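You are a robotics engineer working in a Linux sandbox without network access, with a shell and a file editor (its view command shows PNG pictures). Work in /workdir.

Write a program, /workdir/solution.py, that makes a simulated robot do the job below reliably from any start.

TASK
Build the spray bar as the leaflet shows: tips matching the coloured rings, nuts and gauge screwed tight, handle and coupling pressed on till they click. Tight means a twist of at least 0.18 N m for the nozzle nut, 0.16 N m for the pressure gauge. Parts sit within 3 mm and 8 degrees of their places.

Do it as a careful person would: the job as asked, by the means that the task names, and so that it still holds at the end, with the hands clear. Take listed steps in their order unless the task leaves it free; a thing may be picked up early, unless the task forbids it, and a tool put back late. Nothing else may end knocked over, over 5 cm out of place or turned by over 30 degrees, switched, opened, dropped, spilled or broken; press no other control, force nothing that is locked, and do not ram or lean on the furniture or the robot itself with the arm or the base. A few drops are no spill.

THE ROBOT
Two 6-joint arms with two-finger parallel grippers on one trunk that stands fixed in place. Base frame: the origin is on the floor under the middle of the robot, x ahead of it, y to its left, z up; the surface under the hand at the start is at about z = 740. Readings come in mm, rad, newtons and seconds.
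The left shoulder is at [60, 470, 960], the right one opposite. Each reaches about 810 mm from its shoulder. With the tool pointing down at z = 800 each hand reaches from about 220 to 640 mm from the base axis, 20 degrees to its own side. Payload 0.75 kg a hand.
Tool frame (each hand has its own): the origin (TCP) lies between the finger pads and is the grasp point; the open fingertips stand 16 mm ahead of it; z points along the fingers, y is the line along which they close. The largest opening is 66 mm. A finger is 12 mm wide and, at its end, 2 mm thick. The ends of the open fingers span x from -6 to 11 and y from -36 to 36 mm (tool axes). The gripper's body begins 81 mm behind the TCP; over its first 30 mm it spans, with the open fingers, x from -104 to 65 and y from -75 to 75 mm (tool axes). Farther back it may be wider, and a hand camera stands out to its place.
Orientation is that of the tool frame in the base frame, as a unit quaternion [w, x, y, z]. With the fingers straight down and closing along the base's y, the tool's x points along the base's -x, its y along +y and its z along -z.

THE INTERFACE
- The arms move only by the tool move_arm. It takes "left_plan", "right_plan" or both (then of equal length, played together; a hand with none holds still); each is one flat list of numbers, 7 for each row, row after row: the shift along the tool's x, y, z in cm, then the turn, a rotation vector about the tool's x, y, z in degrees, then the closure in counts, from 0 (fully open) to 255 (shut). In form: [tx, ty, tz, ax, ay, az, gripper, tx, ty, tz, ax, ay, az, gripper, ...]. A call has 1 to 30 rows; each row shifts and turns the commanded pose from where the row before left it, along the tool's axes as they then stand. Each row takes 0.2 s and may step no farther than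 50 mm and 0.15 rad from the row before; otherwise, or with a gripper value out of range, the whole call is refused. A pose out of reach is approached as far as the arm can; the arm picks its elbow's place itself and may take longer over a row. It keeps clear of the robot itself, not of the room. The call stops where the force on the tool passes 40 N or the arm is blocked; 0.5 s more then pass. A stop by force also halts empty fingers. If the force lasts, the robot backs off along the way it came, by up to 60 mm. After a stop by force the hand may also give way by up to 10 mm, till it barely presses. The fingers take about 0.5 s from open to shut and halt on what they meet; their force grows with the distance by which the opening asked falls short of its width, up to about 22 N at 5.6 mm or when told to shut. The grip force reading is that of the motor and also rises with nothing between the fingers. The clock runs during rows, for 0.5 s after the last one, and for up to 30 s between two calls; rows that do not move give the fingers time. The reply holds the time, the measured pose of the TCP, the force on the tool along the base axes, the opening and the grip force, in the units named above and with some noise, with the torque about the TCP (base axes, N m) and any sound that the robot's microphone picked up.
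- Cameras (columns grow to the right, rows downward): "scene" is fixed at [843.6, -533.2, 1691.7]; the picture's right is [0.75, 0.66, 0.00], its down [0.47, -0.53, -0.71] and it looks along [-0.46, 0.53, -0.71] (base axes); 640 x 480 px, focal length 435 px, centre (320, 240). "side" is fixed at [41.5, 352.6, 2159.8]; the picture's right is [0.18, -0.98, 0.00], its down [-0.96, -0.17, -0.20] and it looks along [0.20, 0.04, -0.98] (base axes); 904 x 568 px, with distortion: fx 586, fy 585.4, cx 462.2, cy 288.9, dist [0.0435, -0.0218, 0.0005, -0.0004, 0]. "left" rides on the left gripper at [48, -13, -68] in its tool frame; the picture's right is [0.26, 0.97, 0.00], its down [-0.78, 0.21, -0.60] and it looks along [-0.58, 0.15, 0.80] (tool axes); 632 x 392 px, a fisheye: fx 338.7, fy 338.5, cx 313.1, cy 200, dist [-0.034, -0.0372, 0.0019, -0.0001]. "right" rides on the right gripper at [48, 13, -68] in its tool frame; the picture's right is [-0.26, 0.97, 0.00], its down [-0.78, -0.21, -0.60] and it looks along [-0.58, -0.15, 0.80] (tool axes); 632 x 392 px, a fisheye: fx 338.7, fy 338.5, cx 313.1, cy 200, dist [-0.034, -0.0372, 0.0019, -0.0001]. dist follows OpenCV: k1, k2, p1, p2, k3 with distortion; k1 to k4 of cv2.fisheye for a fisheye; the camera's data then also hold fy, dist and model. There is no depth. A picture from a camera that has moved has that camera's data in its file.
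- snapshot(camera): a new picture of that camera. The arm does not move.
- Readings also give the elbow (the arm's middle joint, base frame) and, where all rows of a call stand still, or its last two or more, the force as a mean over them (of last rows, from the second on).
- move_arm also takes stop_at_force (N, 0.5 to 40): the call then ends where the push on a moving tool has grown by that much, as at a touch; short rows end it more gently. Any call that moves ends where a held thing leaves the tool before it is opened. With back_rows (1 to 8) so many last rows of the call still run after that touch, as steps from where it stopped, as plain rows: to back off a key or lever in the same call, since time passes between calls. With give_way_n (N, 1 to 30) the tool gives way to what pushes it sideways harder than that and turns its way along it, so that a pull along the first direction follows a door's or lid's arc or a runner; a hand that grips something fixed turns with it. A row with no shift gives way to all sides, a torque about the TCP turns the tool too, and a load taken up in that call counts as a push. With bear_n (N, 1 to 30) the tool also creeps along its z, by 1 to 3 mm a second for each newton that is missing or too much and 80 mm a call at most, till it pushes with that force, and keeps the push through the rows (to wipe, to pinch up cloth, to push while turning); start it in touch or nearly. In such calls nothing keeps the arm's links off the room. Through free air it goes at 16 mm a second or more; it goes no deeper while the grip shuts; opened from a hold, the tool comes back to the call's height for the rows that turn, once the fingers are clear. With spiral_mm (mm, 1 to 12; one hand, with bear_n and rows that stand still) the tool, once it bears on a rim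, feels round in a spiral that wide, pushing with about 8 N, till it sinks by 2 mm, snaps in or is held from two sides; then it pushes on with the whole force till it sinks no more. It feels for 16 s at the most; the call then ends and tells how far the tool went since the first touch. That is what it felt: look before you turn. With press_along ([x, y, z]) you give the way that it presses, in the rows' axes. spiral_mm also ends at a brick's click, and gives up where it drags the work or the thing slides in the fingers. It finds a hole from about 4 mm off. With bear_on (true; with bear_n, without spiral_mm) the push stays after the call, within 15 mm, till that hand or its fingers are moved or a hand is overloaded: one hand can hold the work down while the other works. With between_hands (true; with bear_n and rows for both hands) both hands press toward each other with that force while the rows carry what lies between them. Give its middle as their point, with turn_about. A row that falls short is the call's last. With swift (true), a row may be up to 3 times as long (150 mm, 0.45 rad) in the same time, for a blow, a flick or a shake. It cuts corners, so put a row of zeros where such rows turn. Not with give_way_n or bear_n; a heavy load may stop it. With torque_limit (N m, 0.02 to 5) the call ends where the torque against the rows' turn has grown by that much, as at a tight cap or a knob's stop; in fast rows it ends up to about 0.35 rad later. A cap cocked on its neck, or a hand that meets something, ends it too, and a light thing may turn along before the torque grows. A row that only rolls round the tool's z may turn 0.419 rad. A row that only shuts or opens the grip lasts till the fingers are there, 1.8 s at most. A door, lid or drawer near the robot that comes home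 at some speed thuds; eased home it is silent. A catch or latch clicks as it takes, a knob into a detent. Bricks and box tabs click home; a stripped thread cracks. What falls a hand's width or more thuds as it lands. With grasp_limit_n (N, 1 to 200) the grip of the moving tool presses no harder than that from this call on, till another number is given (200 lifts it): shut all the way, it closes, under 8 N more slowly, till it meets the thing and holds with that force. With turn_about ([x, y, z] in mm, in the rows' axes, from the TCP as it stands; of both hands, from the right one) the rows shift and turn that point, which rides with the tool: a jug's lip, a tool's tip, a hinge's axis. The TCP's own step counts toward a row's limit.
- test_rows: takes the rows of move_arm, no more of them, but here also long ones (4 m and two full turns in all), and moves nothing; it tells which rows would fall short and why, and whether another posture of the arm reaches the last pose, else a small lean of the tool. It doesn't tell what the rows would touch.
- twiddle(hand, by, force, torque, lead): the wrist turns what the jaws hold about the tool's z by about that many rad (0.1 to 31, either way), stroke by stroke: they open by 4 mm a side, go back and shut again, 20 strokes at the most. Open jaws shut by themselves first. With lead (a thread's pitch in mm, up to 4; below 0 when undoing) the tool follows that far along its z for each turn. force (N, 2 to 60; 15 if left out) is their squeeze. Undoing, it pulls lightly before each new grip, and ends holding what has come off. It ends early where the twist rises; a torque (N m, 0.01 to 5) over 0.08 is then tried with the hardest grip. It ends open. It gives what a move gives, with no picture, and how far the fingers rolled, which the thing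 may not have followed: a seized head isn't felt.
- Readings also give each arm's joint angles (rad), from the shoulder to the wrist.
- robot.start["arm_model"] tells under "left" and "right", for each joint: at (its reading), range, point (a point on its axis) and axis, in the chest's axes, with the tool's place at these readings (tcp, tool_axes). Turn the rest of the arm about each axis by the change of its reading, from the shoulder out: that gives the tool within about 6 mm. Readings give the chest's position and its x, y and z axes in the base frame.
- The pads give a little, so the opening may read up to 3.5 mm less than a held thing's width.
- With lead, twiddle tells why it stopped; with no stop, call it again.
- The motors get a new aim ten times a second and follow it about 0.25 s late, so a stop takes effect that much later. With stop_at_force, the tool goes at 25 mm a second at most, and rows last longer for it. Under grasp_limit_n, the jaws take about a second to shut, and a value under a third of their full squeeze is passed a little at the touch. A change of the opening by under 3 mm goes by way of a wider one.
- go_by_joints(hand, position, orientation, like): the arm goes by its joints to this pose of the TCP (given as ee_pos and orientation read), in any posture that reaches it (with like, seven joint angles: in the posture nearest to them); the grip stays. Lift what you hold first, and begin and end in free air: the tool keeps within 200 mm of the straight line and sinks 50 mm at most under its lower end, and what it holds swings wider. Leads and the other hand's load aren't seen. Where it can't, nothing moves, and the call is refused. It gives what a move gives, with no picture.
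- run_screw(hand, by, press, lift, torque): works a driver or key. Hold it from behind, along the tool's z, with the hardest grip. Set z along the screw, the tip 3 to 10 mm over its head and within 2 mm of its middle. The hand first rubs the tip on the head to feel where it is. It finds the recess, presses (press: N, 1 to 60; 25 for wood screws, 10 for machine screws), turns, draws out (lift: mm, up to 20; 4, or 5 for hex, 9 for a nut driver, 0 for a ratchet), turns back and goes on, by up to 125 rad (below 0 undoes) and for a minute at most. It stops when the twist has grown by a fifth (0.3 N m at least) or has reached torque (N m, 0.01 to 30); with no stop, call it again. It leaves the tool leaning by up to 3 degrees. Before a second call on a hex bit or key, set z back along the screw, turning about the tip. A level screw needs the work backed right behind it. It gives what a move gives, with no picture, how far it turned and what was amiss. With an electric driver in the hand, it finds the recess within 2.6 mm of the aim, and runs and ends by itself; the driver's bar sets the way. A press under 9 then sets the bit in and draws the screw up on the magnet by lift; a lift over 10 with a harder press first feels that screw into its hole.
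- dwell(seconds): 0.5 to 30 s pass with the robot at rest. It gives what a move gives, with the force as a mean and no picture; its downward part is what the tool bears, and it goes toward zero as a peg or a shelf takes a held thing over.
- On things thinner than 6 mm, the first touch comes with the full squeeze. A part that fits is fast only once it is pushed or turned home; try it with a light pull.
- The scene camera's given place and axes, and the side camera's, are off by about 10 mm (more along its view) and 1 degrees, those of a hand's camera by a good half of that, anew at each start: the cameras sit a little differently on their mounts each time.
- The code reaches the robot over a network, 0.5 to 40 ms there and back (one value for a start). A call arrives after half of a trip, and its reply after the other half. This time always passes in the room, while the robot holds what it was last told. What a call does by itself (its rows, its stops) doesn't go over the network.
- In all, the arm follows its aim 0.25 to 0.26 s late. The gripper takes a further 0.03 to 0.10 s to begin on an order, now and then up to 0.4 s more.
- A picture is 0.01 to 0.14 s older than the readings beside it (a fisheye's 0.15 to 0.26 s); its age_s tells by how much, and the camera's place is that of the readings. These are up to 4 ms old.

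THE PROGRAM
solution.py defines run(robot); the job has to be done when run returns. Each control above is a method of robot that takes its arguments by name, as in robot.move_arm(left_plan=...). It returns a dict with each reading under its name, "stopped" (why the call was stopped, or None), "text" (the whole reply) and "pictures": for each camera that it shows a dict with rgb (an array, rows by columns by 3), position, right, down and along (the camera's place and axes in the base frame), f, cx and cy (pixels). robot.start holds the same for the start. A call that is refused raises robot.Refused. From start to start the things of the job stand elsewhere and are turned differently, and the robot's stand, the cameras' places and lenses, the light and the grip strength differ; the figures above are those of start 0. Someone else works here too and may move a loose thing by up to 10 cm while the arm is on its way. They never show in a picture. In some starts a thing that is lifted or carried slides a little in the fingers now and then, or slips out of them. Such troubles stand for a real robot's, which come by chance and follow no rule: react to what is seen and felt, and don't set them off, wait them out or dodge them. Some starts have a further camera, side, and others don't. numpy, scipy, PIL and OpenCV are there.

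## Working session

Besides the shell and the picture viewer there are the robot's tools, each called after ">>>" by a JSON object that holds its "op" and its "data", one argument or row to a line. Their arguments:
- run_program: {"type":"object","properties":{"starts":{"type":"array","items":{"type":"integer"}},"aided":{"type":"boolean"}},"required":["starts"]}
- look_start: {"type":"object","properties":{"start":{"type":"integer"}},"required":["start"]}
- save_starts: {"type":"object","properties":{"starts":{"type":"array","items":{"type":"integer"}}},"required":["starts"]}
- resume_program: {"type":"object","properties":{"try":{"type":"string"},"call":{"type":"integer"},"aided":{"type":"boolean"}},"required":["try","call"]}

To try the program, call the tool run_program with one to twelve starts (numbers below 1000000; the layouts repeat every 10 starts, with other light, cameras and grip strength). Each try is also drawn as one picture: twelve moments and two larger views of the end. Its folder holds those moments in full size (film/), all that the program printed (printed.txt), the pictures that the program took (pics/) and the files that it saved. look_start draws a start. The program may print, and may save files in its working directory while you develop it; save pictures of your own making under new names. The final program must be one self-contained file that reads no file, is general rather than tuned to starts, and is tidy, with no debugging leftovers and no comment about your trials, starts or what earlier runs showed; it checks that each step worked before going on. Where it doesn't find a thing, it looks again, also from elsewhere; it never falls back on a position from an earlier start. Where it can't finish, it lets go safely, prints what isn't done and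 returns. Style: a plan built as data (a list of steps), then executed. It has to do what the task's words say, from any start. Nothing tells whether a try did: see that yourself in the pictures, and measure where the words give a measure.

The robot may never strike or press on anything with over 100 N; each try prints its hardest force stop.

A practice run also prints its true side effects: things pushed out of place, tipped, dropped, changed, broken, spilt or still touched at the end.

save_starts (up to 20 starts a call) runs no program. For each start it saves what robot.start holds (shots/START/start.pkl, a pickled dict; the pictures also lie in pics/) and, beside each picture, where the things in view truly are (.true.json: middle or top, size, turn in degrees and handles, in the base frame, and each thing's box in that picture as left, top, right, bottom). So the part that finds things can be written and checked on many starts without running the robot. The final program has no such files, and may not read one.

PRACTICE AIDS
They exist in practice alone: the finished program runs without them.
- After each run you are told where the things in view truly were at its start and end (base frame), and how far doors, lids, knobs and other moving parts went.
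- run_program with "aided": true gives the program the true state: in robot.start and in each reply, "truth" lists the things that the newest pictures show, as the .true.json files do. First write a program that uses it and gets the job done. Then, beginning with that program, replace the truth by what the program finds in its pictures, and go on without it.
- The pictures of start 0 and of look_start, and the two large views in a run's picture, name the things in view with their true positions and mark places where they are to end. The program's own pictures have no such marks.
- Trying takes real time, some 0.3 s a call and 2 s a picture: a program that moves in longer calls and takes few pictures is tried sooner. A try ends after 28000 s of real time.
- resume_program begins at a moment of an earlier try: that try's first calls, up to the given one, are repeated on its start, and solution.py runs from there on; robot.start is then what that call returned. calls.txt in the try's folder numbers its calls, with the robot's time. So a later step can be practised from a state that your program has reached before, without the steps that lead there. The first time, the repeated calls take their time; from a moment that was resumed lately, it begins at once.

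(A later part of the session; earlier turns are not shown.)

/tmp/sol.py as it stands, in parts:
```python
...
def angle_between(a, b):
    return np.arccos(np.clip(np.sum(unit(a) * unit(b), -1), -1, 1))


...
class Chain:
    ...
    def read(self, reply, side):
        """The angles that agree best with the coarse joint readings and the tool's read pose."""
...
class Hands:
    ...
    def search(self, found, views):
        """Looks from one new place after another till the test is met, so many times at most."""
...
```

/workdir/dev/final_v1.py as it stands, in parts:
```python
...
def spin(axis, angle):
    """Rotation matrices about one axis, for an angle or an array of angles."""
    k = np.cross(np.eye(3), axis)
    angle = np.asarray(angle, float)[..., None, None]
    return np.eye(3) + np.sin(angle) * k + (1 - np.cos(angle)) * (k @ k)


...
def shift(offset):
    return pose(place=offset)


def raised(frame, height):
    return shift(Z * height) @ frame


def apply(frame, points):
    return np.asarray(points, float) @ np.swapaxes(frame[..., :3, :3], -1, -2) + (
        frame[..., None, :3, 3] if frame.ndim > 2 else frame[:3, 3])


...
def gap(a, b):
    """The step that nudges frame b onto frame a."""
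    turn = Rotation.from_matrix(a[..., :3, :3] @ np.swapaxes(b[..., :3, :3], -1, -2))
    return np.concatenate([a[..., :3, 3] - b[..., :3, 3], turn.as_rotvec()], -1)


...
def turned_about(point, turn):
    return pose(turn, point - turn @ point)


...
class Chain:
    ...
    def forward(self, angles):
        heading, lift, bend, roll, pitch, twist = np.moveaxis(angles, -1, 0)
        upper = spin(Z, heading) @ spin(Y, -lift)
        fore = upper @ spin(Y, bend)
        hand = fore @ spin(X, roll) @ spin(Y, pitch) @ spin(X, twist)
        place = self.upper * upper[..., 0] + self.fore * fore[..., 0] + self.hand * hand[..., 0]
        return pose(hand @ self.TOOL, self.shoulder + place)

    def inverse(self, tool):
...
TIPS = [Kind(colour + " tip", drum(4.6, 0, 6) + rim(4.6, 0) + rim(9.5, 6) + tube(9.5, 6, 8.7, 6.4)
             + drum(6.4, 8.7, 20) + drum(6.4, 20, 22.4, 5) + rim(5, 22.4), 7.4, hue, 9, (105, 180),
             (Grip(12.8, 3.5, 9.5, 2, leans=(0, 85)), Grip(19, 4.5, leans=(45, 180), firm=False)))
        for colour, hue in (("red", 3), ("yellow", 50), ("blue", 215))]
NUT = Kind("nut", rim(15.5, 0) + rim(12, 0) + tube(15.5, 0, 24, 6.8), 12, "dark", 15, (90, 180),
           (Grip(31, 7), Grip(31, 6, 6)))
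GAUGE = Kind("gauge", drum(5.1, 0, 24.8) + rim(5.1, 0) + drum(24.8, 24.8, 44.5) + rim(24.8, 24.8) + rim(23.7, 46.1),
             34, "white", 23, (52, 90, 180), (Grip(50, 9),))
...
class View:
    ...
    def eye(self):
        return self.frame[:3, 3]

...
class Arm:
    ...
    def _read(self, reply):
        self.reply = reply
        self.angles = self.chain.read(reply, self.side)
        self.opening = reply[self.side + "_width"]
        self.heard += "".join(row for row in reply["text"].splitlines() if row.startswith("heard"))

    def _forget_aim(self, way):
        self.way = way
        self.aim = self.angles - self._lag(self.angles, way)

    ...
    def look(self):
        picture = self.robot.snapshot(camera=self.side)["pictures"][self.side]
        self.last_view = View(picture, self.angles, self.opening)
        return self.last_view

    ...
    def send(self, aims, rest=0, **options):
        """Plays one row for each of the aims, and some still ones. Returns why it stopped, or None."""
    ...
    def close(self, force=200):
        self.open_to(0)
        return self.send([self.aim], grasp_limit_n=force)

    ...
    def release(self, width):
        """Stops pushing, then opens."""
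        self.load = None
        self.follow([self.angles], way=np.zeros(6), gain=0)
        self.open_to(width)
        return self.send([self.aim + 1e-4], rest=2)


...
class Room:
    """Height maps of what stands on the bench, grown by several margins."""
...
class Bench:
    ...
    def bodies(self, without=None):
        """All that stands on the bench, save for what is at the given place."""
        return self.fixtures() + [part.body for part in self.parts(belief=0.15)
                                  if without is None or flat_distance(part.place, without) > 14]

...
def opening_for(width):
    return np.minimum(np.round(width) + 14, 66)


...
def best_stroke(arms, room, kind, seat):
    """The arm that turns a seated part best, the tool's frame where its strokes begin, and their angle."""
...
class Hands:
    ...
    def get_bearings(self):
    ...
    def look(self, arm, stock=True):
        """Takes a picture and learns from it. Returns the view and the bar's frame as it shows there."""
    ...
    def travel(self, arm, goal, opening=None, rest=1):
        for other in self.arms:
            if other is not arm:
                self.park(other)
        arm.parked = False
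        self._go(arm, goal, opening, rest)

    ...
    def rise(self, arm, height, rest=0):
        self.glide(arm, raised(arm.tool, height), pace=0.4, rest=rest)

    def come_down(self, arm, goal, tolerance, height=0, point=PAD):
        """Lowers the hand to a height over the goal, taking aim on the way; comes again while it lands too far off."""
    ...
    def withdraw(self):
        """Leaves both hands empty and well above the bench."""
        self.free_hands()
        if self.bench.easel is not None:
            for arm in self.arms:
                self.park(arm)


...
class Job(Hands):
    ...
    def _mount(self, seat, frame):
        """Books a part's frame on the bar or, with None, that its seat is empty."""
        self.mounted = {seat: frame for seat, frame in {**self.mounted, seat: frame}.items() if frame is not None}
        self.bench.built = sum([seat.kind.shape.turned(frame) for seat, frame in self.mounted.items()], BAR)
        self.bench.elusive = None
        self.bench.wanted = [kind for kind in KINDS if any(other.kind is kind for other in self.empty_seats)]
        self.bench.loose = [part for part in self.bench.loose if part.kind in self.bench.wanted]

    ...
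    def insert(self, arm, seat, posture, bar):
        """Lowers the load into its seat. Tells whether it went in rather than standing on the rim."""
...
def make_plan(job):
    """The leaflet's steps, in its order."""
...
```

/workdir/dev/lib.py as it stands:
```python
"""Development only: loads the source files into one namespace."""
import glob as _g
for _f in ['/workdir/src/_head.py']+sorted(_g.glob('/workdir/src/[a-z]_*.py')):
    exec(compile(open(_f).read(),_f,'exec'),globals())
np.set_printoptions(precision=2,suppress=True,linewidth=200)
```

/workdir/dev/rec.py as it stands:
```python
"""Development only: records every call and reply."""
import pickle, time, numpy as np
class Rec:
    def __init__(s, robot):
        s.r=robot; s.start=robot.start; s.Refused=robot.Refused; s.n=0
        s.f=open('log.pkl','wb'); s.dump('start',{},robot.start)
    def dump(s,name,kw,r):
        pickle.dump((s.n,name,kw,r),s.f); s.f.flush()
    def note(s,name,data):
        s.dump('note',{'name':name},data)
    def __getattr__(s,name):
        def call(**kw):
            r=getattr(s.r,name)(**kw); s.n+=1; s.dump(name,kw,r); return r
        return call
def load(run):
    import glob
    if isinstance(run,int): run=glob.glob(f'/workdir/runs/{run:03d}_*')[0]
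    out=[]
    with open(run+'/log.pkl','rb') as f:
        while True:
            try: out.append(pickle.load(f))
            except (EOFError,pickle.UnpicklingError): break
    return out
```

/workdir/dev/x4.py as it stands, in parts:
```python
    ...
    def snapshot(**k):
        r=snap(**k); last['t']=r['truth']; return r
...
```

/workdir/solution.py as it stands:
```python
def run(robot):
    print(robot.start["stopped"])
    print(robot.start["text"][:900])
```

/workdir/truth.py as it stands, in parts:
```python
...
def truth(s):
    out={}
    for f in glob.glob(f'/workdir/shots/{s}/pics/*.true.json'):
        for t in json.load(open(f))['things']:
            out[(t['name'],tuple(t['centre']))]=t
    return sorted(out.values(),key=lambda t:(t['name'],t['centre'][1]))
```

```bash
cd /workdir && cp dev/final_v1.py solution.py && cat dev/harness.py | head -90; ls shots | tr '\n' ' '; grep -l -i "torque_limit\|twiddle" dev/*.py
```

```text
"""Development only: runs the sources with logging and checkpoints."""
import lib, pickle, time, sys, traceback
from lib import *
from rec import Rec
G=lib.__dict__; R=None; LOG=None
def log(*a):
    print('[%d %.0fs]'%(R.n,R.t),*a,file=LOG,flush=True)
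class R2(Rec):
    t=0
    def dump(s,name,kw,r):
        if isinstance(r,dict) and 'time' in r: s.t=r['time']
        Rec.dump(s,name,kw,r)
def f3(v): return '(%s)'%' '.join('%.1f'%x for x in v)
def wrap_(owner,name,after=None,before=None):
    old=getattr(owner,name) if not isinstance(owner,dict) else owner[name]
    def new(*a,**k):
        c=before(*a,**k) if before else None; t=time.process_time(); r=old(*a,**k)
        if after: after(r,c,time.process_time()-t,*a,**k)
        return r
    static=not isinstance(owner,dict) and isinstance(owner.__dict__.get(name),staticmethod)
    if isinstance(owner,dict): owner[name]=new
    else: setattr(owner,name,staticmethod(new) if static else new)
FITS=[Fit(np.eye(4))]
def a_place(r,c,dt,m,view,*a): 
    g=gap(m.tool(view.angles),c); log('  board %s %.2f/%d moved %s'%(r,FITS[-1].score,FITS[-1].count,f3(g[:3])))
def a_look(r,c,dt,job,arm,stock=True):
    view,bar=r; b=job.bench
    R.note('view',(view.frame,None))
    for shape,f in [(b.built,bar)]+arm.cargo+[p.body for p in b.loose if stock and p.fresh]: R.note('fit',(view.frame,shape,f))
    log('  look',arm.side,'bar',f3(bar[:3,3]),'%.2f'%np.degrees(np.arctan2(bar[1,0],bar[0,0])),'cpu %.1f'%dt,*(['%s %.2f %s%s'%(p.kind.name,p.belief,f3(p.place),' t%.0f'%np.degrees(np.arccos(min(1,p.frame[2,2]))) if p.frame[2,2]<.995 else '') for p in b.loose if p.fresh] if stock else []))
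def a_locate(r,c,dt,view,shape,*a,**k): FITS.append(r)
def a_study(r,c,dt,arm,view):
    g=gap(arm.load.frame,c); log('  load',f3(arm.load.frame[:3,3]),'change',f3(g[:3]),f3(np.degrees(g[3:])),'wide %.2f/%d'%(FITS[-1].score,FITS[-1].count))
def a_bar(r,c,dt,b,view,held): log('  barfit',['%.2f/%d'%(f.score,f.count) for f in FITS[c:]])
def a_glide(r,c,dt,arm,goal,**k):
    h=arm.side; log('  glide to',f3(apply(goal,PAD)),'miss',f3(arm.miss(goal)),'Fz',arm.reply[h+'_force'][2],'w',arm.opening,r or '',arm.heard)
def a_go(r,c,dt,job,arm,goal,*a): log(' go',arm.side,f3(goal[:3,3]),'lean %.0f'%np.degrees(angle_between(goal[:3,2],-Z)),'miss',f3(arm.miss(goal)),'q',arm.angles)
def a_route(r,c,dt,route,*a,**k): log(' route',route.kind.name,f3(route.part.place),route.arm.side,'cost %.1f'%route.cost,'goals',len(route.goals),'cpu %.1f'%dt)
def a_follow(r,c,dt,arm,path,*a,**k):
    if sys._getframe(2).f_code.co_name=='tighten':
        goal=arm.model.tool(path[-1]); h=arm.side
        log('  stroke q5 %.2f'%arm.angles[5],'twist %.2f'%arm.twist,'miss',f3(arm.miss(goal)),'lag5 %.0f'%((arm.angles-arm.aim)[5]*1000),'F',arm.reply[h+'_force'],'T',arm.reply[h+'_torque'],'w',arm.opening,r or '',arm.heard)
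def a_close(r,c,dt,arm,*a): log('  closed',arm.opening,arm.reply[arm.side+'_gripper_force'],f3(apply(arm.tool,PAD)))
def a_mount(r,c,dt,job,seat,frame): log(' mounted',seat.kind.name,frame is not None and f3(frame[:3,3]),'%.2f/%d'%(FITS[-1].score,FITS[-1].count),f3(FITS[-1].frame[:3,3]),'tilt %.1f'%np.degrees(angle_between(FITS[-1].frame[:3,2],Z)))
wrap_(Calibration,'place',a_place,lambda m,view,*a:m.tool(view.angles))
wrap_(Hands,'look',a_look); wrap_(G,'locate',a_locate); wrap_(Hands,'_study_load',a_study,lambda arm,view:arm.load.frame)
wrap_(Bench,'follow_bar',a_bar,lambda *a:len(FITS)); wrap_(Arm,'glide',a_glide); wrap_(Hands,'_go',a_go); wrap_(Route,'__init__',a_route)
wrap_(Arm,'feel_in',lambda r,c,dt,arm:log('  FEEL',f3(arm.miss(c)),arm.reply['stopped']),lambda arm:arm.tool); wrap_(Arm,'follow',a_follow); wrap_(Arm,'close',a_close); wrap_(Job,'_mount',a_mount)
wrap_(G,'find_mount',lambda r,c,dt,*a:log('mount %.2f'%r[1],f3(r[0][:3,3])))
wrap_(G,'find_easel',lambda r,c,dt,*a:log('easel %.2f'%r.score,f3(r.frame[:3,3])))
for n in('set_aside','make_room','slide_bar'): wrap_(Job,n,None,lambda job,*a,n=n:log(n,*[(x.kind.name,f3(x.place)) for x in a if isinstance(x,Part)]))
_tr=Trouble.__init__
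def _trouble(s,*a): _tr(s,*a); log('TROUBLE',*a)
Trouble.__init__=_trouble
SHARED={**{k.name:k for k in KINDS},'BAR':BAR}
class P(pickle.Pickler):
    def persistent_id(s,o):
        if o is R: return 'robot'
        if isinstance(o,(Kind,Shape)): return next((n for n,v in SHARED.items() if v is o),None)
class U(pickle.Unpickler):
    def persistent_load(s,n): return R if n=='robot' else SHARED[n]
def begin(robot):
    global R,LOG
    R=R2(robot); LOG=open('trace.txt','w'); return R
def keep(job,plan,name):
    for a in job.arms:
        if a.last_view is not None: a.last_view.image=a.last_view.soft=a.last_view.rgb=None
    with open(name,'wb') as f: P(f).dump((R.n,job,plan))
def upgrade(job,plan):
    d=job.__dict__
    if 'empty_seats' in d:
        job.seats=list(job.mounted)+d.pop('empty_seats'); job.doubted=set(); job.muddled=False; job.bench.elusive=None; job.bench.hunch=0.
        done=[Step('redo %s %d'%(s.kind.name,s.y),job.put_in,(s,),8,True) for s in job.mounted]
        plan[:0]=done
    return job,plan
def restore(path):
    R.n,job,plan=U(open(path,'rb')).load(); return upgrade(job,plan)
def main(robot,resume=None,until=None,only=None):
    begin(robot); t0=time.time()
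    try:
        if resume: job,plan=restore(resume)
        else: job=Job(R); plan=make_plan(job)
        if only: plan=[s for s in plan if any(o in s.words for o in only+['read its rings'])]
        job.robot=R
        job.robot=R; last=None
        for a in job.arms: a.robot=R
        while (steps:=open_steps(job,plan)) and steps[0].attempts and not (until and until in steps[0].words):
            if steps[0] is not last: log('STEP',steps[0].words); keep(job,plan,'ck%d.pkl'%R.n)
            last=steps[0]; attempt(job,steps[0])
        log('END'); keep(job,plan,'ck%d.pkl'%R.n); plan=steps
0 1 10 11 12 13 14 15 16 17 18 19 2 3 4 5 6 7 8 9 dev/exp.py
```

>>> {"op": "save_starts", "data": {
  "starts": [101,106]
}}

```text
shots/101: start.pkl, pics/000_scene.true.json, pics/000_right.true.json, pics/000_left.true.json, pics/000_side.true.json
shots/106: start.pkl, pics/000_scene.true.json, pics/000_right.true.json, pics/000_left.true.json, pics/000_side.true.json
```

```bash
cd /workdir && cat > dev/proof.py <<'E'
"""Development only: twists the parts of a finished bar with a set torque."""
import pickle
from final_v1 import *
class Proxy:
    def __init__(s,robot,start): s.r,s.start=robot,start
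    def __getattr__(s,n): return getattr(s.r,n)
def main(robot,start,control=None):
    job=Job(Proxy(robot,pickle.load(open(f'/workdir/shots/{start}/start.pkl','rb'))))
    for arm in job.arms: arm._read(robot.start); arm._forget_aim(np.zeros(6))
    plan=make_plan(job); seats=plan[1].arguments[0]
    for s,k in zip(seats[5:10],(0,1,2,1,0)): s.kind=TIPS[k]
    job.seats=seats
    for s in seats: job._mount(s,s.frame(np.eye(4),s.rest-{NUT:4,GAUGE:3}.get(s.kind,0)))
    job.get_bearings(); bench=job.bench
    for seat in seats[10:16]:
        kind,grip=seat.kind,seat.kind.grips[0]
        frame=bench.bar@job.mounted[seat]
        arm,start,sweep=best_stroke(job.arms,Room(bench.bodies(),frame[:3,3]),kind,frame)
        job.travel(arm,raised(start,45),opening_for(grip.width))
        axis=(job.look(arm,stock=False)[1]@job.mounted[seat])[:3,3]
        start=shift(axis-frame[:3,3])@start
        job.come_down(arm,start,2.0); arm.close(200 if kind is NUT else 17)
        limit=0.45 if seat.y==control else 0.18 if kind is NUT else 0.16
        t0=arm.tool; base=arm.chain.forward(arm.aim); centre=apply(arm.chain.forward(arm.angles)@inv(t0),axis)
        aims=[arm.chain.inverse(turned_about(centre,spin(Z,-a))@base) for a in np.arange(1,30)*0.012]
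        stop=arm.send(aims,torque_limit=limit)
        print(kind.name,seat.y,arm.side,'limit',limit,'w',arm.opening,'wrist turned %.1f deg'%np.degrees(gap(arm.tool,t0)[5]),'twist %.2f'%arm.twist,(stop or 'NO STOP')[:110],arm.heard)
        arm.release(opening_for(grip.width)); job.rise(arm,45)
    job.withdraw()
E
cat > solution.py <<'E'
import sys; sys.path.insert(0,'/workdir/dev')
import proof
def run(robot): proof.main(robot,106,140)
E
```

```text
(no output)
```

>>> {"op": "resume_program", "data": {
  "try": "039_start106",
  "call": 689
}}

```text
start 106: the program ran to its end; ended at 1379 s after 82 calls; force stops 0; side effects: none; picture: runs/044_start106/film.png
truly, at the start (base frame, mm): nozzle strainer middle [353.0, -34.0, 764.0], turned 77.0 degrees; red spray tip middle [626.0, -296.0, 751.0], turned 138.0 degrees; nozzle strainer middle [632.0, 377.0, 756.0], turned -153.0 degrees; yellow spray tip middle [568.0, -177.0, 759.0], turned -140.0 degrees; nozzle strainer middle [642.0, 216.0, 756.0], turned -10.0 degrees; blue spray tip middle [503.0, -473.0, 759.0], turned -15.0 degrees; nozzle strainer middle [581.0, 123.0, 764.0], turned -167.0 degrees; yellow spray tip middle [334.0, -294.0, 759.0], turned -70.0 degrees; nozzle strainer middle [277.0, 223.0, 764.0], turned -62.0 degrees; red spray tip middle [438.0, -503.0, 759.0], turned 44.0 degrees; nozzle nut middle [556.0, -39.0, 760.0], turned 69.0 degrees; nozzle nut middle [503.0, 270.0, 760.0], turned 63.0 degrees; nozzle nut middle [647.0, 289.0, 752.0], turned -47.0 degrees; nozzle nut middle [259.0, 150.0, 760.0], turned -168.0 degrees; nozzle nut middle [457.0, 332.0, 760.0], turned -9.0 degrees; pressure gauge middle [566.0, -415.0, 771.0], turned 2.0 degrees
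truly, at the end (base frame, mm): nozzle strainer middle [471.0, -225.0, 818.0], turned 53.0 degrees; red spray tip middle [470.0, 54.0, 840.0], turned 172.0 degrees; nozzle strainer middle [470.0, 54.0, 818.0], turned -163.0 degrees; yellow spray tip middle [469.0, -155.0, 840.0], turned -141.0 degrees; nozzle strainer middle [470.0, -15.0, 818.0], turned -25.0 degrees; blue spray tip middle [470.0, -85.0, 840.0], turned 24.0 degrees; nozzle strainer middle [470.0, -86.0, 818.0], turned -171.0 degrees; yellow spray tip middle [470.0, -15.0, 840.0], turned -24.0 degrees; nozzle strainer middle [469.0, -155.0, 818.0], turned -113.0 degrees; red spray tip middle [471.0, -225.0, 840.0], turned 83.0 degrees; nozzle nut middle [470.0, -225.0, 829.0], turned 69.0 degrees; nozzle nut middle [470.0, -85.0, 829.0], turned 116.0 degrees; nozzle nut middle [470.0, 55.0, 829.0], turned -99.0 degrees; nozzle nut middle [470.0, -155.0, 829.0], turned 143.0 degrees; nozzle nut middle [470.0, -15.0, 829.0], turned 133.0 degrees; pressure gauge middle [470.0, -300.0, 825.0], turned 58.0 degrees
nut -140 right limit 0.18 w 29.6 wrist turned -0.3 deg twist 0.06 stopped in row 4 (right hand): the torque grew by the amount asked; the commanded pose is now the measured one 
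nut -70 right limit 0.18 w 29.3 wrist turned -8.9 deg twist -0.02 stopped in row 17 (right hand): the torque grew by the amount asked; the commanded pose is now the measured on 
nut 0 right limit 0.18 w 29.6 wrist turned -0.2 deg twist 0.03 stopped in row 4 (right hand): the torque grew by the amount asked; the commanded pose is now the measured one 
nut 70 right limit 0.18 w 29.3 wrist turned -17.2 deg twist -0.00 stopped in row 29 (right hand): the torque grew by the amount asked; the commanded pose is now the measured on 
nut 140 left limit 0.45 w 29.3 wrist turned -19.3 deg twist 0.09 NO STOP 
gauge -215 right limit 0.16 w 48.6 wrist turned -0.4 deg twist 0.01 stopped in row 4 (right hand): the torque grew by the amount asked; the commanded pose is now the measured one
```

```bash
cd /workdir && cp dev/final_v1.py solution.py
```

```text
(no output)
```

```bash
cd /workdir && grep -E "STEP tighten|stroke|closed" runs/036_start69/trace.txt | awk '/STEP tighten/{print; f=1; next} f{print}' | cut -c1-150 | awk '/STEP/{print} /stroke/{printf "%s:%s ", $5, $7} /closed/{printf "\n  [w%s g%s] ", $4, $5}' | head -70; grep -n -i -B2 -A12 "torque_limit\|twiddle" dev/exp.py | head -60; ls dev
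```

```text
[342 534s] STEP tighten the nut on nozzle 1

  [w29.7 g32.7] 2.75:0.03 -2.74:-0.01 
  [w29.1 g32.3] 2.74:-0.01 -2.75:-0.01 
  [w29.7 g32.8] -2.34:0.02 -2.08:0.09 -1.86:0.09 -1.64:0.09 -1.42:0.11 -1.22:0.09 -1.01:0.26 -0.92:0.40 
  [w30.6 g9.0] 
  [w30.0 g31.8] 
  [w30.3 g8.7] 
  [w30.0 g31.6] [409 653s] STEP tighten the nut on nozzle 2

  [w29.7 g33.1] 2.77:0.11 -2.72:-0.02 
  [w29.4 g32.9] 2.77:0.06 -2.71:0.00 
  [w29.7 g32.7] -2.32:0.02 -2.05:0.03 -1.80:0.07 -1.57:0.10 -1.36:0.04 -1.12:0.12 -0.94:0.27 -0.85:0.47 
  [w30.6 g8.4] 
  [w29.7 g32.2] [457 746s] STEP tighten the nut on nozzle 3

  [w29.1 g33.1] 2.78:0.05 -2.79:0.02 
  [w29.7 g33.1] 2.77:0.11 -2.80:-0.02 
  [w29.7 g32.9] -2.57:0.09 -2.35:0.05 -2.11:0.02 -1.84:0.06 -1.61:0.05 -1.37:0.09 -1.17:0.33 
  [w29.7 g8.8] 
  [w29.1 g32.2] [504 833s] STEP tighten the nut on nozzle 4

  [w29.7 g32.9] 1.37:0.07 -1.29:0.01 
  [w29.4 g32.6] 1.37:0.02 -1.29:0.01 
  [w29.1 g32.3] 1.36:0.06 -1.30:0.00 
  [w29.4 g32.9] 1.36:0.04 -1.30:-0.01 
  [w29.7 g33.0] 1.37:-0.11 -1.29:0.04 
  [w30.0 g32.8] -0.82:-0.02 -0.46:-0.10 -0.06:0.02 0.35:0.05 0.70:-0.00 1.01:0.23 1.14:0.26 1.25:0.21 1.33:0.45 
  [w29.7 g8.5] 
  [w29.4 g32.2] [568 951s] STEP tighten the nut on nozzle 5

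  [w29.1 g32.9] 1.33:0.04 -1.03:0.02 
  [w29.1 g33.0] 1.33:0.02 -1.04:0.03 
  [w29.1 g32.6] 1.33:0.03 -1.04:-0.06 
  [w29.1 g33.3] 1.34:-0.04 -1.04:0.01 
  [w29.1 g32.6] 1.32:0.15 -1.04:0.00 
  [w29.1 g33.1] 0.02:-0.02 0.35:-0.01 0.68:-0.00 0.99:0.03 1.25:0.02 1.32:0.17 -1.04:0.01 
  [w29.1 g33.3] -0.89:0.16 -0.73:0.44 
  [w48.9 g7.3] 
  [w48.3 g31.6] [634 1068s] STEP tighten the gauge

  [w48.6 g15.6] 2.76:0.10 -2.72:0.02 
  [w48.6 g14.2] 2.76:0.04 -2.72:-0.03 
  [w48.6 g14.5] -0.92:0.06 -0.69:0.08 -0.46:0.01 -0.20:0.06 0.04:0.04 0.29:0.04 0.54:0.07 0.77:-0.00 1.04:0.13 1.23:0.13 1.42:0.12 1.63:0.03 1.87:0.13 2.07:0.06 2.31:0.06 2.55:0.03 2.76:0.04 -2.73:0.04 
  [w48.6 g14.0] -2.47:0.05 -2.24:0.12 -2.03:0.08 -1.80:0.11 -1.59:0.11 -1.39:0.13 -1.20:0.09 -0.98:0.03 -0.73:0.19 -0.59:0.31 
  [w29.1 g8.0] 
  [w28.5 g31.9] 
  [w29.4 g8.8] 
  [w28.8 g32.0] 
  [w51.6 g7.9] 
  [w51.0 g31.6] 
  [w15.6 g9.5] 
  [w15.0 g32.6] 71-    G=goal_for(arm,held,(*xy,0),yaw); over(arm,G); arm.glide(shift(Z*12)@G,pace=.6); arm.glide(G,pace=.15); leave(arm,width)
72-def twid(arm,**k):
73:    t=arm.reply['time']; a=arm.angles; arm._read(arm.robot.twiddle(hand=arm.side,**k)); arm._forget_aim(np.zeros(6)); arm.open_to(arm.opening); rep(arm,'twiddle %.1fs'%(arm.reply['time']-t)); print('   angles',a,arm.angles)
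74-def turn_test(arm,axis,width,n,step=0.3,limit=0.6):
75-    axis=np.array([*axis,0.]); total=0
76-    for i in range(n):
77-        if arm.angles[5]+step>2.9:
78-            arm._forget_aim(np.zeros(6)) if False else None
79-            T=arm.tool; arm.open_to(min(66,width+14)); arm.follow([arm.angles+1e-3*Z[[0,2,0,0,0,0]]],rest=1)
80-            arm.follow(arm.model.angles(np.array([turned_about(axis,spin(Z,a))@T for a in np.linspace(0,4.5,60)]))); arm.grip(0); rep(arm,'regrip')
81-        cmd=arm.model.tool(arm.aim); a0=arm.angles[5]
82-        T=pose(spin(Z,-step)@cmd[:3,:3],cmd[:3,3]); off=arm.tool[:3,3]-axis; T[:3,3]+=spin(Z,-step)@off-off-Z*step*0.25
83-        arm.send(list(arm.model.angles(line(cmd,T,3)))); total+=arm.angles[5]-a0; r=arm.reply; h=arm.side
84-        print('%.2f'%total,arm.tool[:3,3],r[h+'_force'],r[h+'_torque'],'twist lag %.0f'%((arm.angles-arm.aim)[5]*1000),arm.opening,[l for l in r['text'].split('\n') if not l.startswith(('left_','right_','time','chest')) and 'joints allow' not in l])
85-        if abs(r[h+'_torque'][2])>limit: break
--
92-        arm.open_to(min(66,width+16)); arm.follow(arc(arm.angles[5],arm.angles[5]),rest=1,gain=0); arm.follow(arc(arm.angles[5],-2.8),pace=2.8,swift=True); print('  back',arm.miss(at(-2.8),X*padx)[:3])
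93-        arm.grip(0,grasp_limit_n=grasp); a0=arm.angles[5]; t=arm.reply['time']
94:        dz=3-arm.miss(at(a0),X*padx)[2]; st=arm.follow(arc(a0,2.0,dz),gain=0,way=np.array([0,-1,1,0,-1,1.]),torque_limit=limit); total+=arm.angles[5]-a0; rep(arm,'stroke %.2f %s'%(total,arm.miss(at(arm.angles[5]),X*padx)[:3]))
95-        if st: break
96-    for i in range(fine):
97-        a0=arm.angles[5]; arm.send([arm.aim+np.eye(6)[5]*0.025],2); total+=arm.angles[5]-a0; r=arm.reply; h=arm.side
98-        print('%.3f'%total,arm.miss(at(arm.angles[5]),X*padx)[:3],r[h+'_torque'],'lag %.0f'%((arm.angles-arm.aim)[5]*1000),arm.opening,notes(r))
__pycache__
a.py
an1.py
an10.py
an2.py
an3.py
an4.py
an5.py
an6.py
an7.py
an8.py
an9.py
b0.pkl
ba.py
ba2.py
build.py
c0.pkl
cam0.py
cover.py
e30.py
e31.py
e32.py
e33.py
e34.py
e35.py
e36.py
e37.py
e38.py
e39.py
e40.py
e41.py
easels.pkl
ed.py
ends.py
exp.py
final_v1.py
grid.py
harness.py
kin.py
lagshow.py
last.py
lay.py
lib.py
m6.pkl
o1.txt
o2.txt
proof.py
rec.py
s1.pkl
s1.py
s10.py
s11.py
s11_20.pkl
s11_25.pkl
s12.py
s13.py
s14.pkl
s14.py
s15.py
s16.py
s17.py
s2.py
s3.py
s4.py
s5.py
s6.py
s7.py
s8.pkl
s8.py
s9.py
show.py
stepshow.py
stub.py
sum.py
t1.py
t10.py
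t2.py
t3.pkl
t3.py
t4.py
t5.pkl
t5.py
t6.py
t7.py
t8.py
t9.py
tools.py
tr.sh
truth.pkl
u1.py
u10.py
u11.py
u12.py
u13.py
u14.py
u15.py
u16.py
u17.py
u18.py
u19.py
u2.pkl
u2.py
u20.py
u21.py
u22.py
u23.py
u24.py
u25.py
u26.py
u3.py
u4.py
u5.py
u6.py
u7.py
u8.py
u9.py
x1.py
x2.py
x3.py
x3s.py
x4.py
x5.py
x6.py
```

```bash
cd /workdir && python - <<'E'
import json
d=json.load(open('shots/106/pics/000_right.true.json')); print(str(d)[:700])
E
python - <<'E'
s=open('/workdir/dev/proof.py').read()
head=s[:s.index("    for seat in seats[10:16]:")]
tail='''    def truth(arm,seat):
        t=robot.snapshot(camera=arm.side)['truth']
        t=t if isinstance(t,list) else t.get('things',t)
        name='nut' if seat.kind is NUT else 'gauge'
        c=[o for o in t if name in str(o.get('name',o))]
        key=lambda o:abs(o['middle'][1]-(Y0+seat.y))
        try: o=min(c,key=key); return '%s %s'%(o['middle'],[v for k,v in o.items() if 'turn' in k])
        except Exception as e: return str(t)[:300]
    for seat in [seats[i] for i in which]:
        kind,grip=seat.kind,seat.kind.grips[0]
        frame=bench.bar@job.mounted[seat]
        arm,start,sweep=best_stroke(job.arms,Room(bench.bodies(),frame[:3,3]),kind,frame)
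        job.travel(arm,raised(start,45),opening_for(grip.width))
        axis=(job.look(arm,stock=False)[1]@job.mounted[seat])[:3,3]
        start=shift(axis-frame[:3,3])@start
        print(kind.name,seat.y,arm.side,'lean %.0f'%np.degrees(angle_between(start[:3,2],-Z)),'before',truth(arm,seat))
        job.come_down(arm,start,2.0); arm.close(200 if kind is NUT else 17)
        print('  closed',arm.opening,'twist %.2f'%arm.twist,truth(arm,seat))
        t0=arm.tool; base=arm.chain.forward(arm.aim); centre=apply(arm.chain.forward(arm.angles)@inv(t0),axis)
        for a in np.arange(1,16)*0.03:
            stop=arm.send([arm.chain.inverse(turned_about(centre,spin(Z,-a))@base)],1)
            print('  aim %.1f wrist %.1f twist %.2f lag %.0f w %.1f'%(np.degrees(a),-np.degrees(gap(arm.tool,t0)[5]),arm.twist,1000*(arm.aim-arm.angles)[5],arm.opening),arm.reply[arm.side+'_force'],truth(arm,seat),stop or '',arm.heard)
            if arm.twist>0.36 or stop: break
        arm.release(opening_for(grip.width)); job.rise(arm,45)
        print('  released',truth(arm,seat))
    job.withdraw()
'''
open('/workdir/dev/proof2.py','w').write(head.replace('control=None','Y0,which')+tail)
E
cat > solution.py <<'E'
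import sys; sys.path.insert(0,'/workdir/dev')
import proof2
def run(robot): proof2.main(robot,106,-85,[10,11,13,14,15])
E
```

```text
{'time_s': 0.0, 'things': [{'name': 'nozzle strainer', 'centre': [353.0, -34.0, 764.0], 'size': [19.0, 19.0, 33.0], 'yaw': 77.0, 'tilt': 0, 'foot_top_z': [748.0, 781.0], 'box': [354, 38, 379, 62]}, {'name': 'red spray tip', 'centre': [626.0, -296.0, 751.0], 'size': [19.0, 19.0, 22.0], 'yaw': 138.0, 'tilt': 0, 'foot_top_z': [740.0, 762.0], 'box': [202, 273, 215, 290]}, {'name': 'nozzle strainer', 'centre': [632.0, 377.0, 756.0], 'size': [19.0, 19.0, 33.0], 'yaw': -153.0, 'tilt': 0, 'foot_top_z': [740.0, 773.0]}, {'name': 'yellow spray tip', 'centre': [568.0, -177.0, 759.0], 'size': [19.0, 19.0, 22.0], 'yaw': -140.0, 'tilt': 0, 'foot_top_z': [748.0, 770.0], 'box': [265, 239, 280, 257]}, {'name
```

>>> {"op": "resume_program", "data": {
  "try": "039_start106",
  "call": 689,
  "aided": true
}}

```text
start 106: the program ran to its end; ended at 1378 s after 164 calls; force stops 0; side effects: none; picture: runs/045_start106/film.png
truly, at the start (base frame, mm): nozzle strainer middle [353.0, -34.0, 764.0], turned 77.0 degrees; red spray tip middle [626.0, -296.0, 751.0], turned 138.0 degrees; nozzle strainer middle [632.0, 377.0, 756.0], turned -153.0 degrees; yellow spray tip middle [568.0, -177.0, 759.0], turned -140.0 degrees; nozzle strainer middle [642.0, 216.0, 756.0], turned -10.0 degrees; blue spray tip middle [503.0, -473.0, 759.0], turned -15.0 degrees; nozzle strainer middle [581.0, 123.0, 764.0], turned -167.0 degrees; yellow spray tip middle [334.0, -294.0, 759.0], turned -70.0 degrees; nozzle strainer middle [277.0, 223.0, 764.0], turned -62.0 degrees; red spray tip middle [438.0, -503.0, 759.0], turned 44.0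 degrees; nozzle nut middle [556.0, -39.0, 760.0], turned 69.0 degrees; nozzle nut middle [503.0, 270.0, 760.0], turned 63.0 degrees; nozzle nut middle [647.0, 289.0, 752.0], turned -47.0 degrees; nozzle nut middle [259.0, 150.0, 760.0], turned -168.0 degrees; nozzle nut middle [457.0, 332.0, 760.0], turned -9.0 degrees; pressure gauge middle [566.0, -415.0, 771.0], turned 2.0 degrees
truly, at the end (base frame, mm): red spray tip middle [470.0, 54.0, 840.0], turned 173.0 degrees; yellow spray tip middle [469.0, -155.0, 840.0], turned -141.0 degrees; blue spray tip middle [470.0, -85.0, 840.0], turned 24.0 degrees; yellow spray tip middle [470.0, -15.0, 840.0], turned -25.0 degrees; red spray tip middle [471.0, -225.0, 840.0], turned 81.0 degrees; nozzle nut middle [470.0, -225.0, 829.0], turned 65.0 degrees; nozzle nut middle [470.0, -85.0, 829.0], turned 116.0 degrees; nozzle nut middle [470.0, 55.0, 829.0], turned -97.0 degrees; nozzle nut middle [470.0, -155.0, 829.0], turned 143.0 degrees; nozzle nut middle [470.0, -15.0, 829.0], turned 133.0 degrees; pressure gauge middle [470.0, -300.0, 825.0], turned 55.0 degrees; hose coupling middle [471.0, 190.0, 835.0], turned 15.0 degrees; valve handle middle [470.0, 128.0, 823.0], turned 90.0 degrees; folded orange t-shirt middle [644.0, 557.0, 769.0], turned -89.0 degrees; folded orange t-shirt middle [638.0, 563.0, 750.0], turned -91.0 degrees
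_z': [829.0, 851.0]}, {'name': 
  closed 48.6 twist 0.02 [{'name': 'red spray tip', 'centre': [470.0, 54.0, 840.0], 'size': [19.0, 19.0, 22.0], 'yaw': 173.0, 'tilt': 0, 'foot_top_z': [829.0, 851.0]}, {'name': 'yellow spray tip', 'centre': [469.0, -155.0, 840.0], 'size': [19.0, 19.0, 22.0], 'yaw': -141.0, 'tilt': 0, 'foot_top_z': [829.0, 851.0]}, {'name': 
  aim 1.7 wrist 0.1 twist 0.24 lag 33 w 48.6 [-1.2, 0.6, 3.4] [{'name': 'red spray tip', 'centre': [470.0, 54.0, 840.0], 'size': [19.0, 19.0, 22.0], 'yaw': 173.0, 'tilt': 0, 'foot_top_z': [829.0, 851.0]}, {'name': 'yellow spray tip', 'centre': [469.0, -155.0, 840.0], 'size': [19.0, 19.0, 22.0], 'yaw': -141.0, 'tilt': 0, 'foot_top_z': [829.0, 851.0]}, {'name':   
  aim 3.4 wrist 1.5 twist 0.28 lag 39 w 48.6 [-6.0, -2.1, 1.0] [{'name': 'red spray tip', 'centre': [470.0, 54.0, 840.0], 'size': [19.0, 19.0, 22.0], 'yaw': 173.0, 'tilt': 0, 'foot_top_z': [829.0, 851.0]}, {'name': 'yellow spray tip', 'centre': [469.0, -155.0, 840.0], 'size': [19.0, 19.0, 22.0], 'yaw': -141.0, 'tilt': 0, 'foot_top_z': [829.0, 851.0]}, {'name':   
  aim 5.2 wrist 2.8 twist 0.34 lag 45 w 48.6 [-0.8, -1.5, 1.6] [{'name': 'red spray tip', 'centre': [470.0, 54.0, 840.0], 'size': [19.0, 19.0, 22.0], 'yaw': 173.0, 'tilt': 0, 'foot_top_z': [829.0, 851.0]}, {'name': 'yellow spray tip', 'centre': [469.0, -155.0, 840.0], 'size': [19.0, 19.0, 22.0], 'yaw': -141.0, 'tilt': 0, 'foot_top_z': [829.0, 851.0]}, {'name':   
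  aim 6.9 wrist 4.9 twist 0.26 lag 38 w 48.6 [-7.3, -3.6, -0.3] [{'name': 'red spray tip', 'centre': [470.0, 54.0, 840.0], 'size': [19.0, 19.0, 22.0], 'yaw': 173.0, 'tilt': 0, 'foot_top_z': [829.0, 851.0]}, {'name': 'yellow spray tip', 'centre': [469.0, -155.0, 840.0], 'size': [19.0, 19.0, 22.0], 'yaw': -141.0, 'tilt': 0, 'foot_top_z': [829.0, 851.0]}, {'name':   
  aim 8.6 wrist 6.1 twist 0.37 lag 48 w 48.6 [-4.3, -2.1, 1.7] [{'name': 'red spray tip', 'centre': [470.0, 54.0, 840.0], 'size': [19.0, 19.0, 22.0], 'yaw': 173.0, 'tilt': 0, 'foot_top_z': [829.0, 851.0]}, {'name': 'yellow spray tip', 'centre': [469.0, -155.0, 840.0], 'size': [19.0, 19.0, 22.0], 'yaw': -141.0, 'tilt': 0, 'foot_top_z': [829.0, 851.0]}, {'name':   
  released [{'name': 'red spray tip', 'centre': [470.0, 54.0, 840.0], 'size': [19.0, 19.0, 22.0], 'yaw': 173.0, 'tilt': 0, 'foot_top_z': [829.0, 851.0]}, {'name': 'yellow spray tip', 'centre': [469.0, -155.0, 840.0], 'size': [19.0, 19.0, 22.0], 'yaw': -141.0, 'tilt': 0, 'foot_top_z': [829.0, 851.0]}, {'name':
```

```bash
cd /workdir && cp dev/final_v1.py solution.py
```

```text
(no output)
```

```bash
cd /workdir && sed 's/\[{.name.*//' runs/045_start106/printed.txt
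```

```text
nut -140 right lean 0 before 
  closed 29.6 twist 0.01 
  aim 1.7 wrist 0.0 twist 0.22 lag 30 w 29.6 [-3.8, -2.2, 2.8] 
  aim 3.4 wrist 1.3 twist 0.33 lag 38 w 29.6 [-8.4, -4.5, 1.8] 
  aim 5.2 wrist 2.8 twist 0.30 lag 42 w 29.6 [-7.8, -5.1, 0.5] 
  aim 6.9 wrist 4.9 twist 0.26 lag 34 w 29.6 [-3.5, -2.4, 2.0] 
  aim 8.6 wrist 6.6 twist 0.25 lag 34 w 29.6 [-8.6, -5.6, 1.1] 
  aim 10.3 wrist 8.6 twist 0.26 lag 30 w 29.6 [-0.4, -0.7, 1.9] 
  aim 12.0 wrist 10.5 twist 0.18 lag 25 w 29.6 [-5.2, -4.3, 2.2] 
  aim 13.8 wrist 13.0 twist 0.12 lag 12 w 29.3 [-0.3, -0.1, 3.3] 
  aim 15.5 wrist 14.1 twist 0.21 lag 24 w 29.3 [-0.7, 0.3, 1.6] 
  aim 17.2 wrist 15.3 twist 0.20 lag 33 w 29.3 [0.2, -0.4, 2.7] 
  aim 18.9 wrist 16.8 twist 0.27 lag 37 w 29.3 [-1.1, -0.9, 2.2] 
  aim 20.6 wrist 18.4 twist 0.29 lag 36 w 28.9 [-1.4, -2.1, 0.9] 
  aim 22.3 wrist 19.4 twist 0.41 lag 48 w 28.9 [4.4, 1.8, 3.0] 
  released 
nut -70 right lean 5 before 
  closed 29.6 twist -0.04 
  aim 1.7 wrist 0.3 twist 0.17 lag 21 w 29.6 [-7.5, -5.8, 3.8] 
  aim 3.4 wrist 2.0 twist 0.18 lag 21 w 29.6 [-7.0, -5.4, 2.2] 
  aim 5.2 wrist 3.5 twist 0.28 lag 27 w 29.6 [-11.1, -7.5, 3.1] 
  aim 6.9 wrist 5.8 twist 0.05 lag 15 w 29.3 [-8.4, -6.9, 2.0] 
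  aim 8.6 wrist 7.2 twist 0.19 lag 21 w 29.3 [-5.9, -4.8, 3.3] 
  aim 10.3 wrist 8.7 twist 0.21 lag 23 w 29.3 [-8.5, -6.2, 2.0] 
  aim 12.0 wrist 9.9 twist 0.26 lag 33 w 29.3 [-2.2, -2.9, 2.7] 
  aim 13.8 wrist 11.1 twist 0.39 lag 44 w 29.3 [-7.8, -6.6, 2.0] 
  released 
nut 70 right lean 20 before 
  closed 29.6 twist 0.04 
  aim 1.7 wrist 0.1 twist 0.26 lag 25 w 29.6 [9.0, 6.5, 4.7] 
  aim 3.4 wrist 1.8 twist 0.24 lag 25 w 29.6 [11.9, 9.4, 6.6] 
  aim 5.2 wrist 3.4 twist 0.22 lag 30 w 29.6 [12.6, 9.8, 5.8] 
  aim 6.9 wrist 5.5 twist 0.15 lag 25 w 29.6 [13.8, 10.9, 5.6] 
  aim 8.6 wrist 8.0 twist 0.07 lag 12 w 29.6 [11.3, 9.6, 6.3] 
  aim 10.3 wrist 9.3 twist 0.14 lag 18 w 29.6 [12.0, 9.4, 3.9] 
  aim 12.0 wrist 11.8 twist 0.02 lag 5 w 29.3 [12.5, 10.6, 4.2] 
  aim 13.8 wrist 12.6 twist 0.21 lag 20 w 29.3 [9.3, 7.5, 4.6] 
  aim 15.5 wrist 14.2 twist 0.14 lag 22 w 29.3 [12.5, 9.6, 5.4] 
  aim 17.2 wrist 15.3 twist 0.26 lag 33 w 29.3 [12.6, 9.6, 5.4] 
  aim 18.9 wrist 16.6 twist 0.33 lag 42 w 29.3 [10.7, 9.8, 5.5] 
  aim 20.6 wrist 18.2 twist 0.36 lag 41 w 29.3 [10.8, 10.5, 4.6] 
  aim 22.3 wrist 19.3 twist 0.45 lag 49 w 29.3 [2.3, 2.3, 2.8] 
  released 
nut 140 left lean 0 before 
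  closed 29.6 twist -0.02 
  aim 1.7 wrist 0.2 twist 0.28 lag 26 w 29.6 [-15.7, 13.7, 0.2] 
  aim 3.4 wrist 1.2 twist 0.42 lag 37 w 29.6 [-9.5, 8.9, 1.4] 
  released 
gauge -215 right lean 0 before 
  closed 48.6 twist 0.02 
  aim 1.7 wrist 0.1 twist 0.24 lag 33 w 48.6 [-1.2, 0.6, 3.4] 
  aim 3.4 wrist 1.5 twist 0.28 lag 39 w 48.6 [-6.0, -2.1, 1.0] 
  aim 5.2 wrist 2.8 twist 0.34 lag 45 w 48.6 [-0.8, -1.5, 1.6] 
  aim 6.9 wrist 4.9 twist 0.26 lag 38 w 48.6 [-7.3, -3.6, -0.3] 
  aim 8.6 wrist 6.1 twist 0.37 lag 48 w 48.6 [-4.3, -2.1, 1.7] 
  released 
```

```bash
cd /workdir && python - <<'E'
p='/workdir/dev/proof2.py'; s=open(p).read()
s=s.replace("o['middle'][1]","o['centre'][1]").replace("return '%s %s'%(o['middle'],[v for k,v in o.items() if 'turn' in k])","return 'yaw %s'%o['yaw']").replace("str(t)[:300]","repr(e)").replace(",arm.reply[arm.side+'_force'],truth",",truth")
open(p,'w').write(s)
E
cat > dev/tight.py <<'E'
import glob,re,numpy as np
rows=[]
for f in sorted(glob.glob('/workdir/runs/*/trace.txt')):
    if int(f.split('/')[3][:3])<20: continue
    cur=None
    for l in open(f):
        if 'STEP' in l or 'END' in l:
            if cur and cur['s'] and cur['ok']: rows.append(cur)
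            cur=dict(f=f.split('/')[3],w=l.split('STEP')[-1].strip(),s=[],ok=False,lean=0) if 'STEP tighten' in l else None
        elif cur is not None:
            m=re.search(r'stroke q5 (\S+) twist (\S+) .* lag5 (\S+) ',l)
            if m: cur['s'].append(tuple(map(float,m.groups())))
            m=re.search(r' go (\w+) .* lean (\d+)',l)
            if m: cur['side'],cur['lean']=m.group(1),int(m.group(2))
            if 'mounted' in l: cur['ok']=True
print(len(rows))
for name in('nut','gauge'):
    rr=[r for r in rows if name in r['w']]
    out=[]
    for r in rr:
        s=np.array(r['s']); out.append((-s[-3:,2].min(),s[-1,1],r['lean'],r['f'],r['side'],r['w'][-1],' '.join('%.2f/%d'%(b,-c) for a,b,c in s[-4:])))
    out.sort(); a=np.array([o[:2] for o in out])
    print(name,len(out),'lag quantiles',np.quantile(a[:,0],[0,.05,.25,.5,.75,.95,1]),'twist',np.quantile(a[:,1],[0,.05,.25,.5,.75,.95,1]))
    for o in out[:9]: print('  ',o)
allp=np.array([s for r in rows if r['lean']<4 for s in r['s'] if s[2]<0])
k=np.polyfit(-allp[:,2],allp[:,1],1); print('twist per mrad',k,'sd',np.std(allp[:,1]-np.polyval(k,-allp[:,2])))
E
python dev/tight.py
cat > solution.py <<'E'
import sys; sys.path.insert(0,'/workdir/dev')
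import proof2
def run(robot): proof2.main(robot,106,-85,[10,11,13,15])
E
```

```text
69
nut 58 lag quantiles [25.   35.   42.25 47.5  53.   64.   64.  ] twist [0.29  0.3   0.34  0.37  0.425 0.563 0.62 ]
   (np.float64(25.0), np.float64(0.3), 0, '020_start30', 'right', '1', '-0.02/3 0.11/5 0.11/9 0.30/25')
   (np.float64(33.0), np.float64(0.33), 0, '024_start46', 'right', '2', '0.11/5 0.08/4 0.15/9 0.33/33')
   (np.float64(35.0), np.float64(0.3), 0, '027_start45', 'right', '4', '0.05/11 0.05/7 0.10/14 0.30/35')
   (np.float64(35.0), np.float64(0.33), 0, '036_start69', 'right', '3', '0.06/10 0.05/9 0.09/17 0.33/35')
   (np.float64(35.0), np.float64(0.34), 0, '023_start43', 'right', '2', '-0.02/5 0.02/7 0.05/15 0.34/35')
   (np.float64(37.0), np.float64(0.29), 0, '027_start48', 'right', '3', '-0.01/3 0.06/8 0.24/19 0.29/37')
   (np.float64(38.0), np.float64(0.3), 0, '035_start47', 'right', '1', '0.10/23 0.26/38 -0.04/-3 0.30/38')
   (np.float64(38.0), np.float64(0.3), 20, '023_start43', 'right', '4', '-0.03/8 0.12/19 0.00/-3 0.30/38')
   (np.float64(38.0), np.float64(0.32), 35, '026_start52', 'left', '5', '-0.06/10 0.27/38 0.23/26 0.32/16')
gauge 11 lag quantiles [27.  29.  34.5 37.  41.  65.  83. ] twist [0.28  0.29  0.305 0.31  0.335 0.555 0.65 ]
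   (np.float64(27.0), np.float64(0.31), 0, '036_start69', 'right', 'e', '0.09/12 0.03/5 0.19/15 0.31/27')
   (np.float64(31.0), np.float64(0.28), 0, '028_start64', 'right', 'e', '0.12/14 0.10/12 0.11/18 0.28/31')
   (np.float64(34.0), np.float64(0.31), 0, '020_start30', 'right', 'e', '0.01/2 0.10/7 0.23/22 0.31/34')
   (np.float64(35.0), np.float64(0.33), 0, '032_start47', 'right', 'e', '-0.02/12 -0.02/12 0.17/30 0.33/35')
   (np.float64(37.0), np.float64(0.3), 0, '036_start71', 'right', 'e', '0.05/14 0.00/15 0.09/20 0.30/37')
   (np.float64(37.0), np.float64(0.34), 0, '027_start48', 'right', 'e', '0.08/4 0.18/21 0.22/27 0.34/37')
   (np.float64(38.0), np.float64(0.33), 0, '026_start52', 'right', 'e', '0.00/10 0.04/11 0.13/23 0.33/38')
   (np.float64(40.0), np.float64(0.3), 0, '027_start45', 'right', 'e', '0.09/8 0.15/17 0.20/30 0.30/40')
   (np.float64(42.0), np.float64(0.31), 0, '023_start43', 'right', 'e', '0.05/11 0.25/33 0.21/34 0.31/42')
twist per mrad [ 0.00843762 -0.03123798] sd 0.04459437808626719
```

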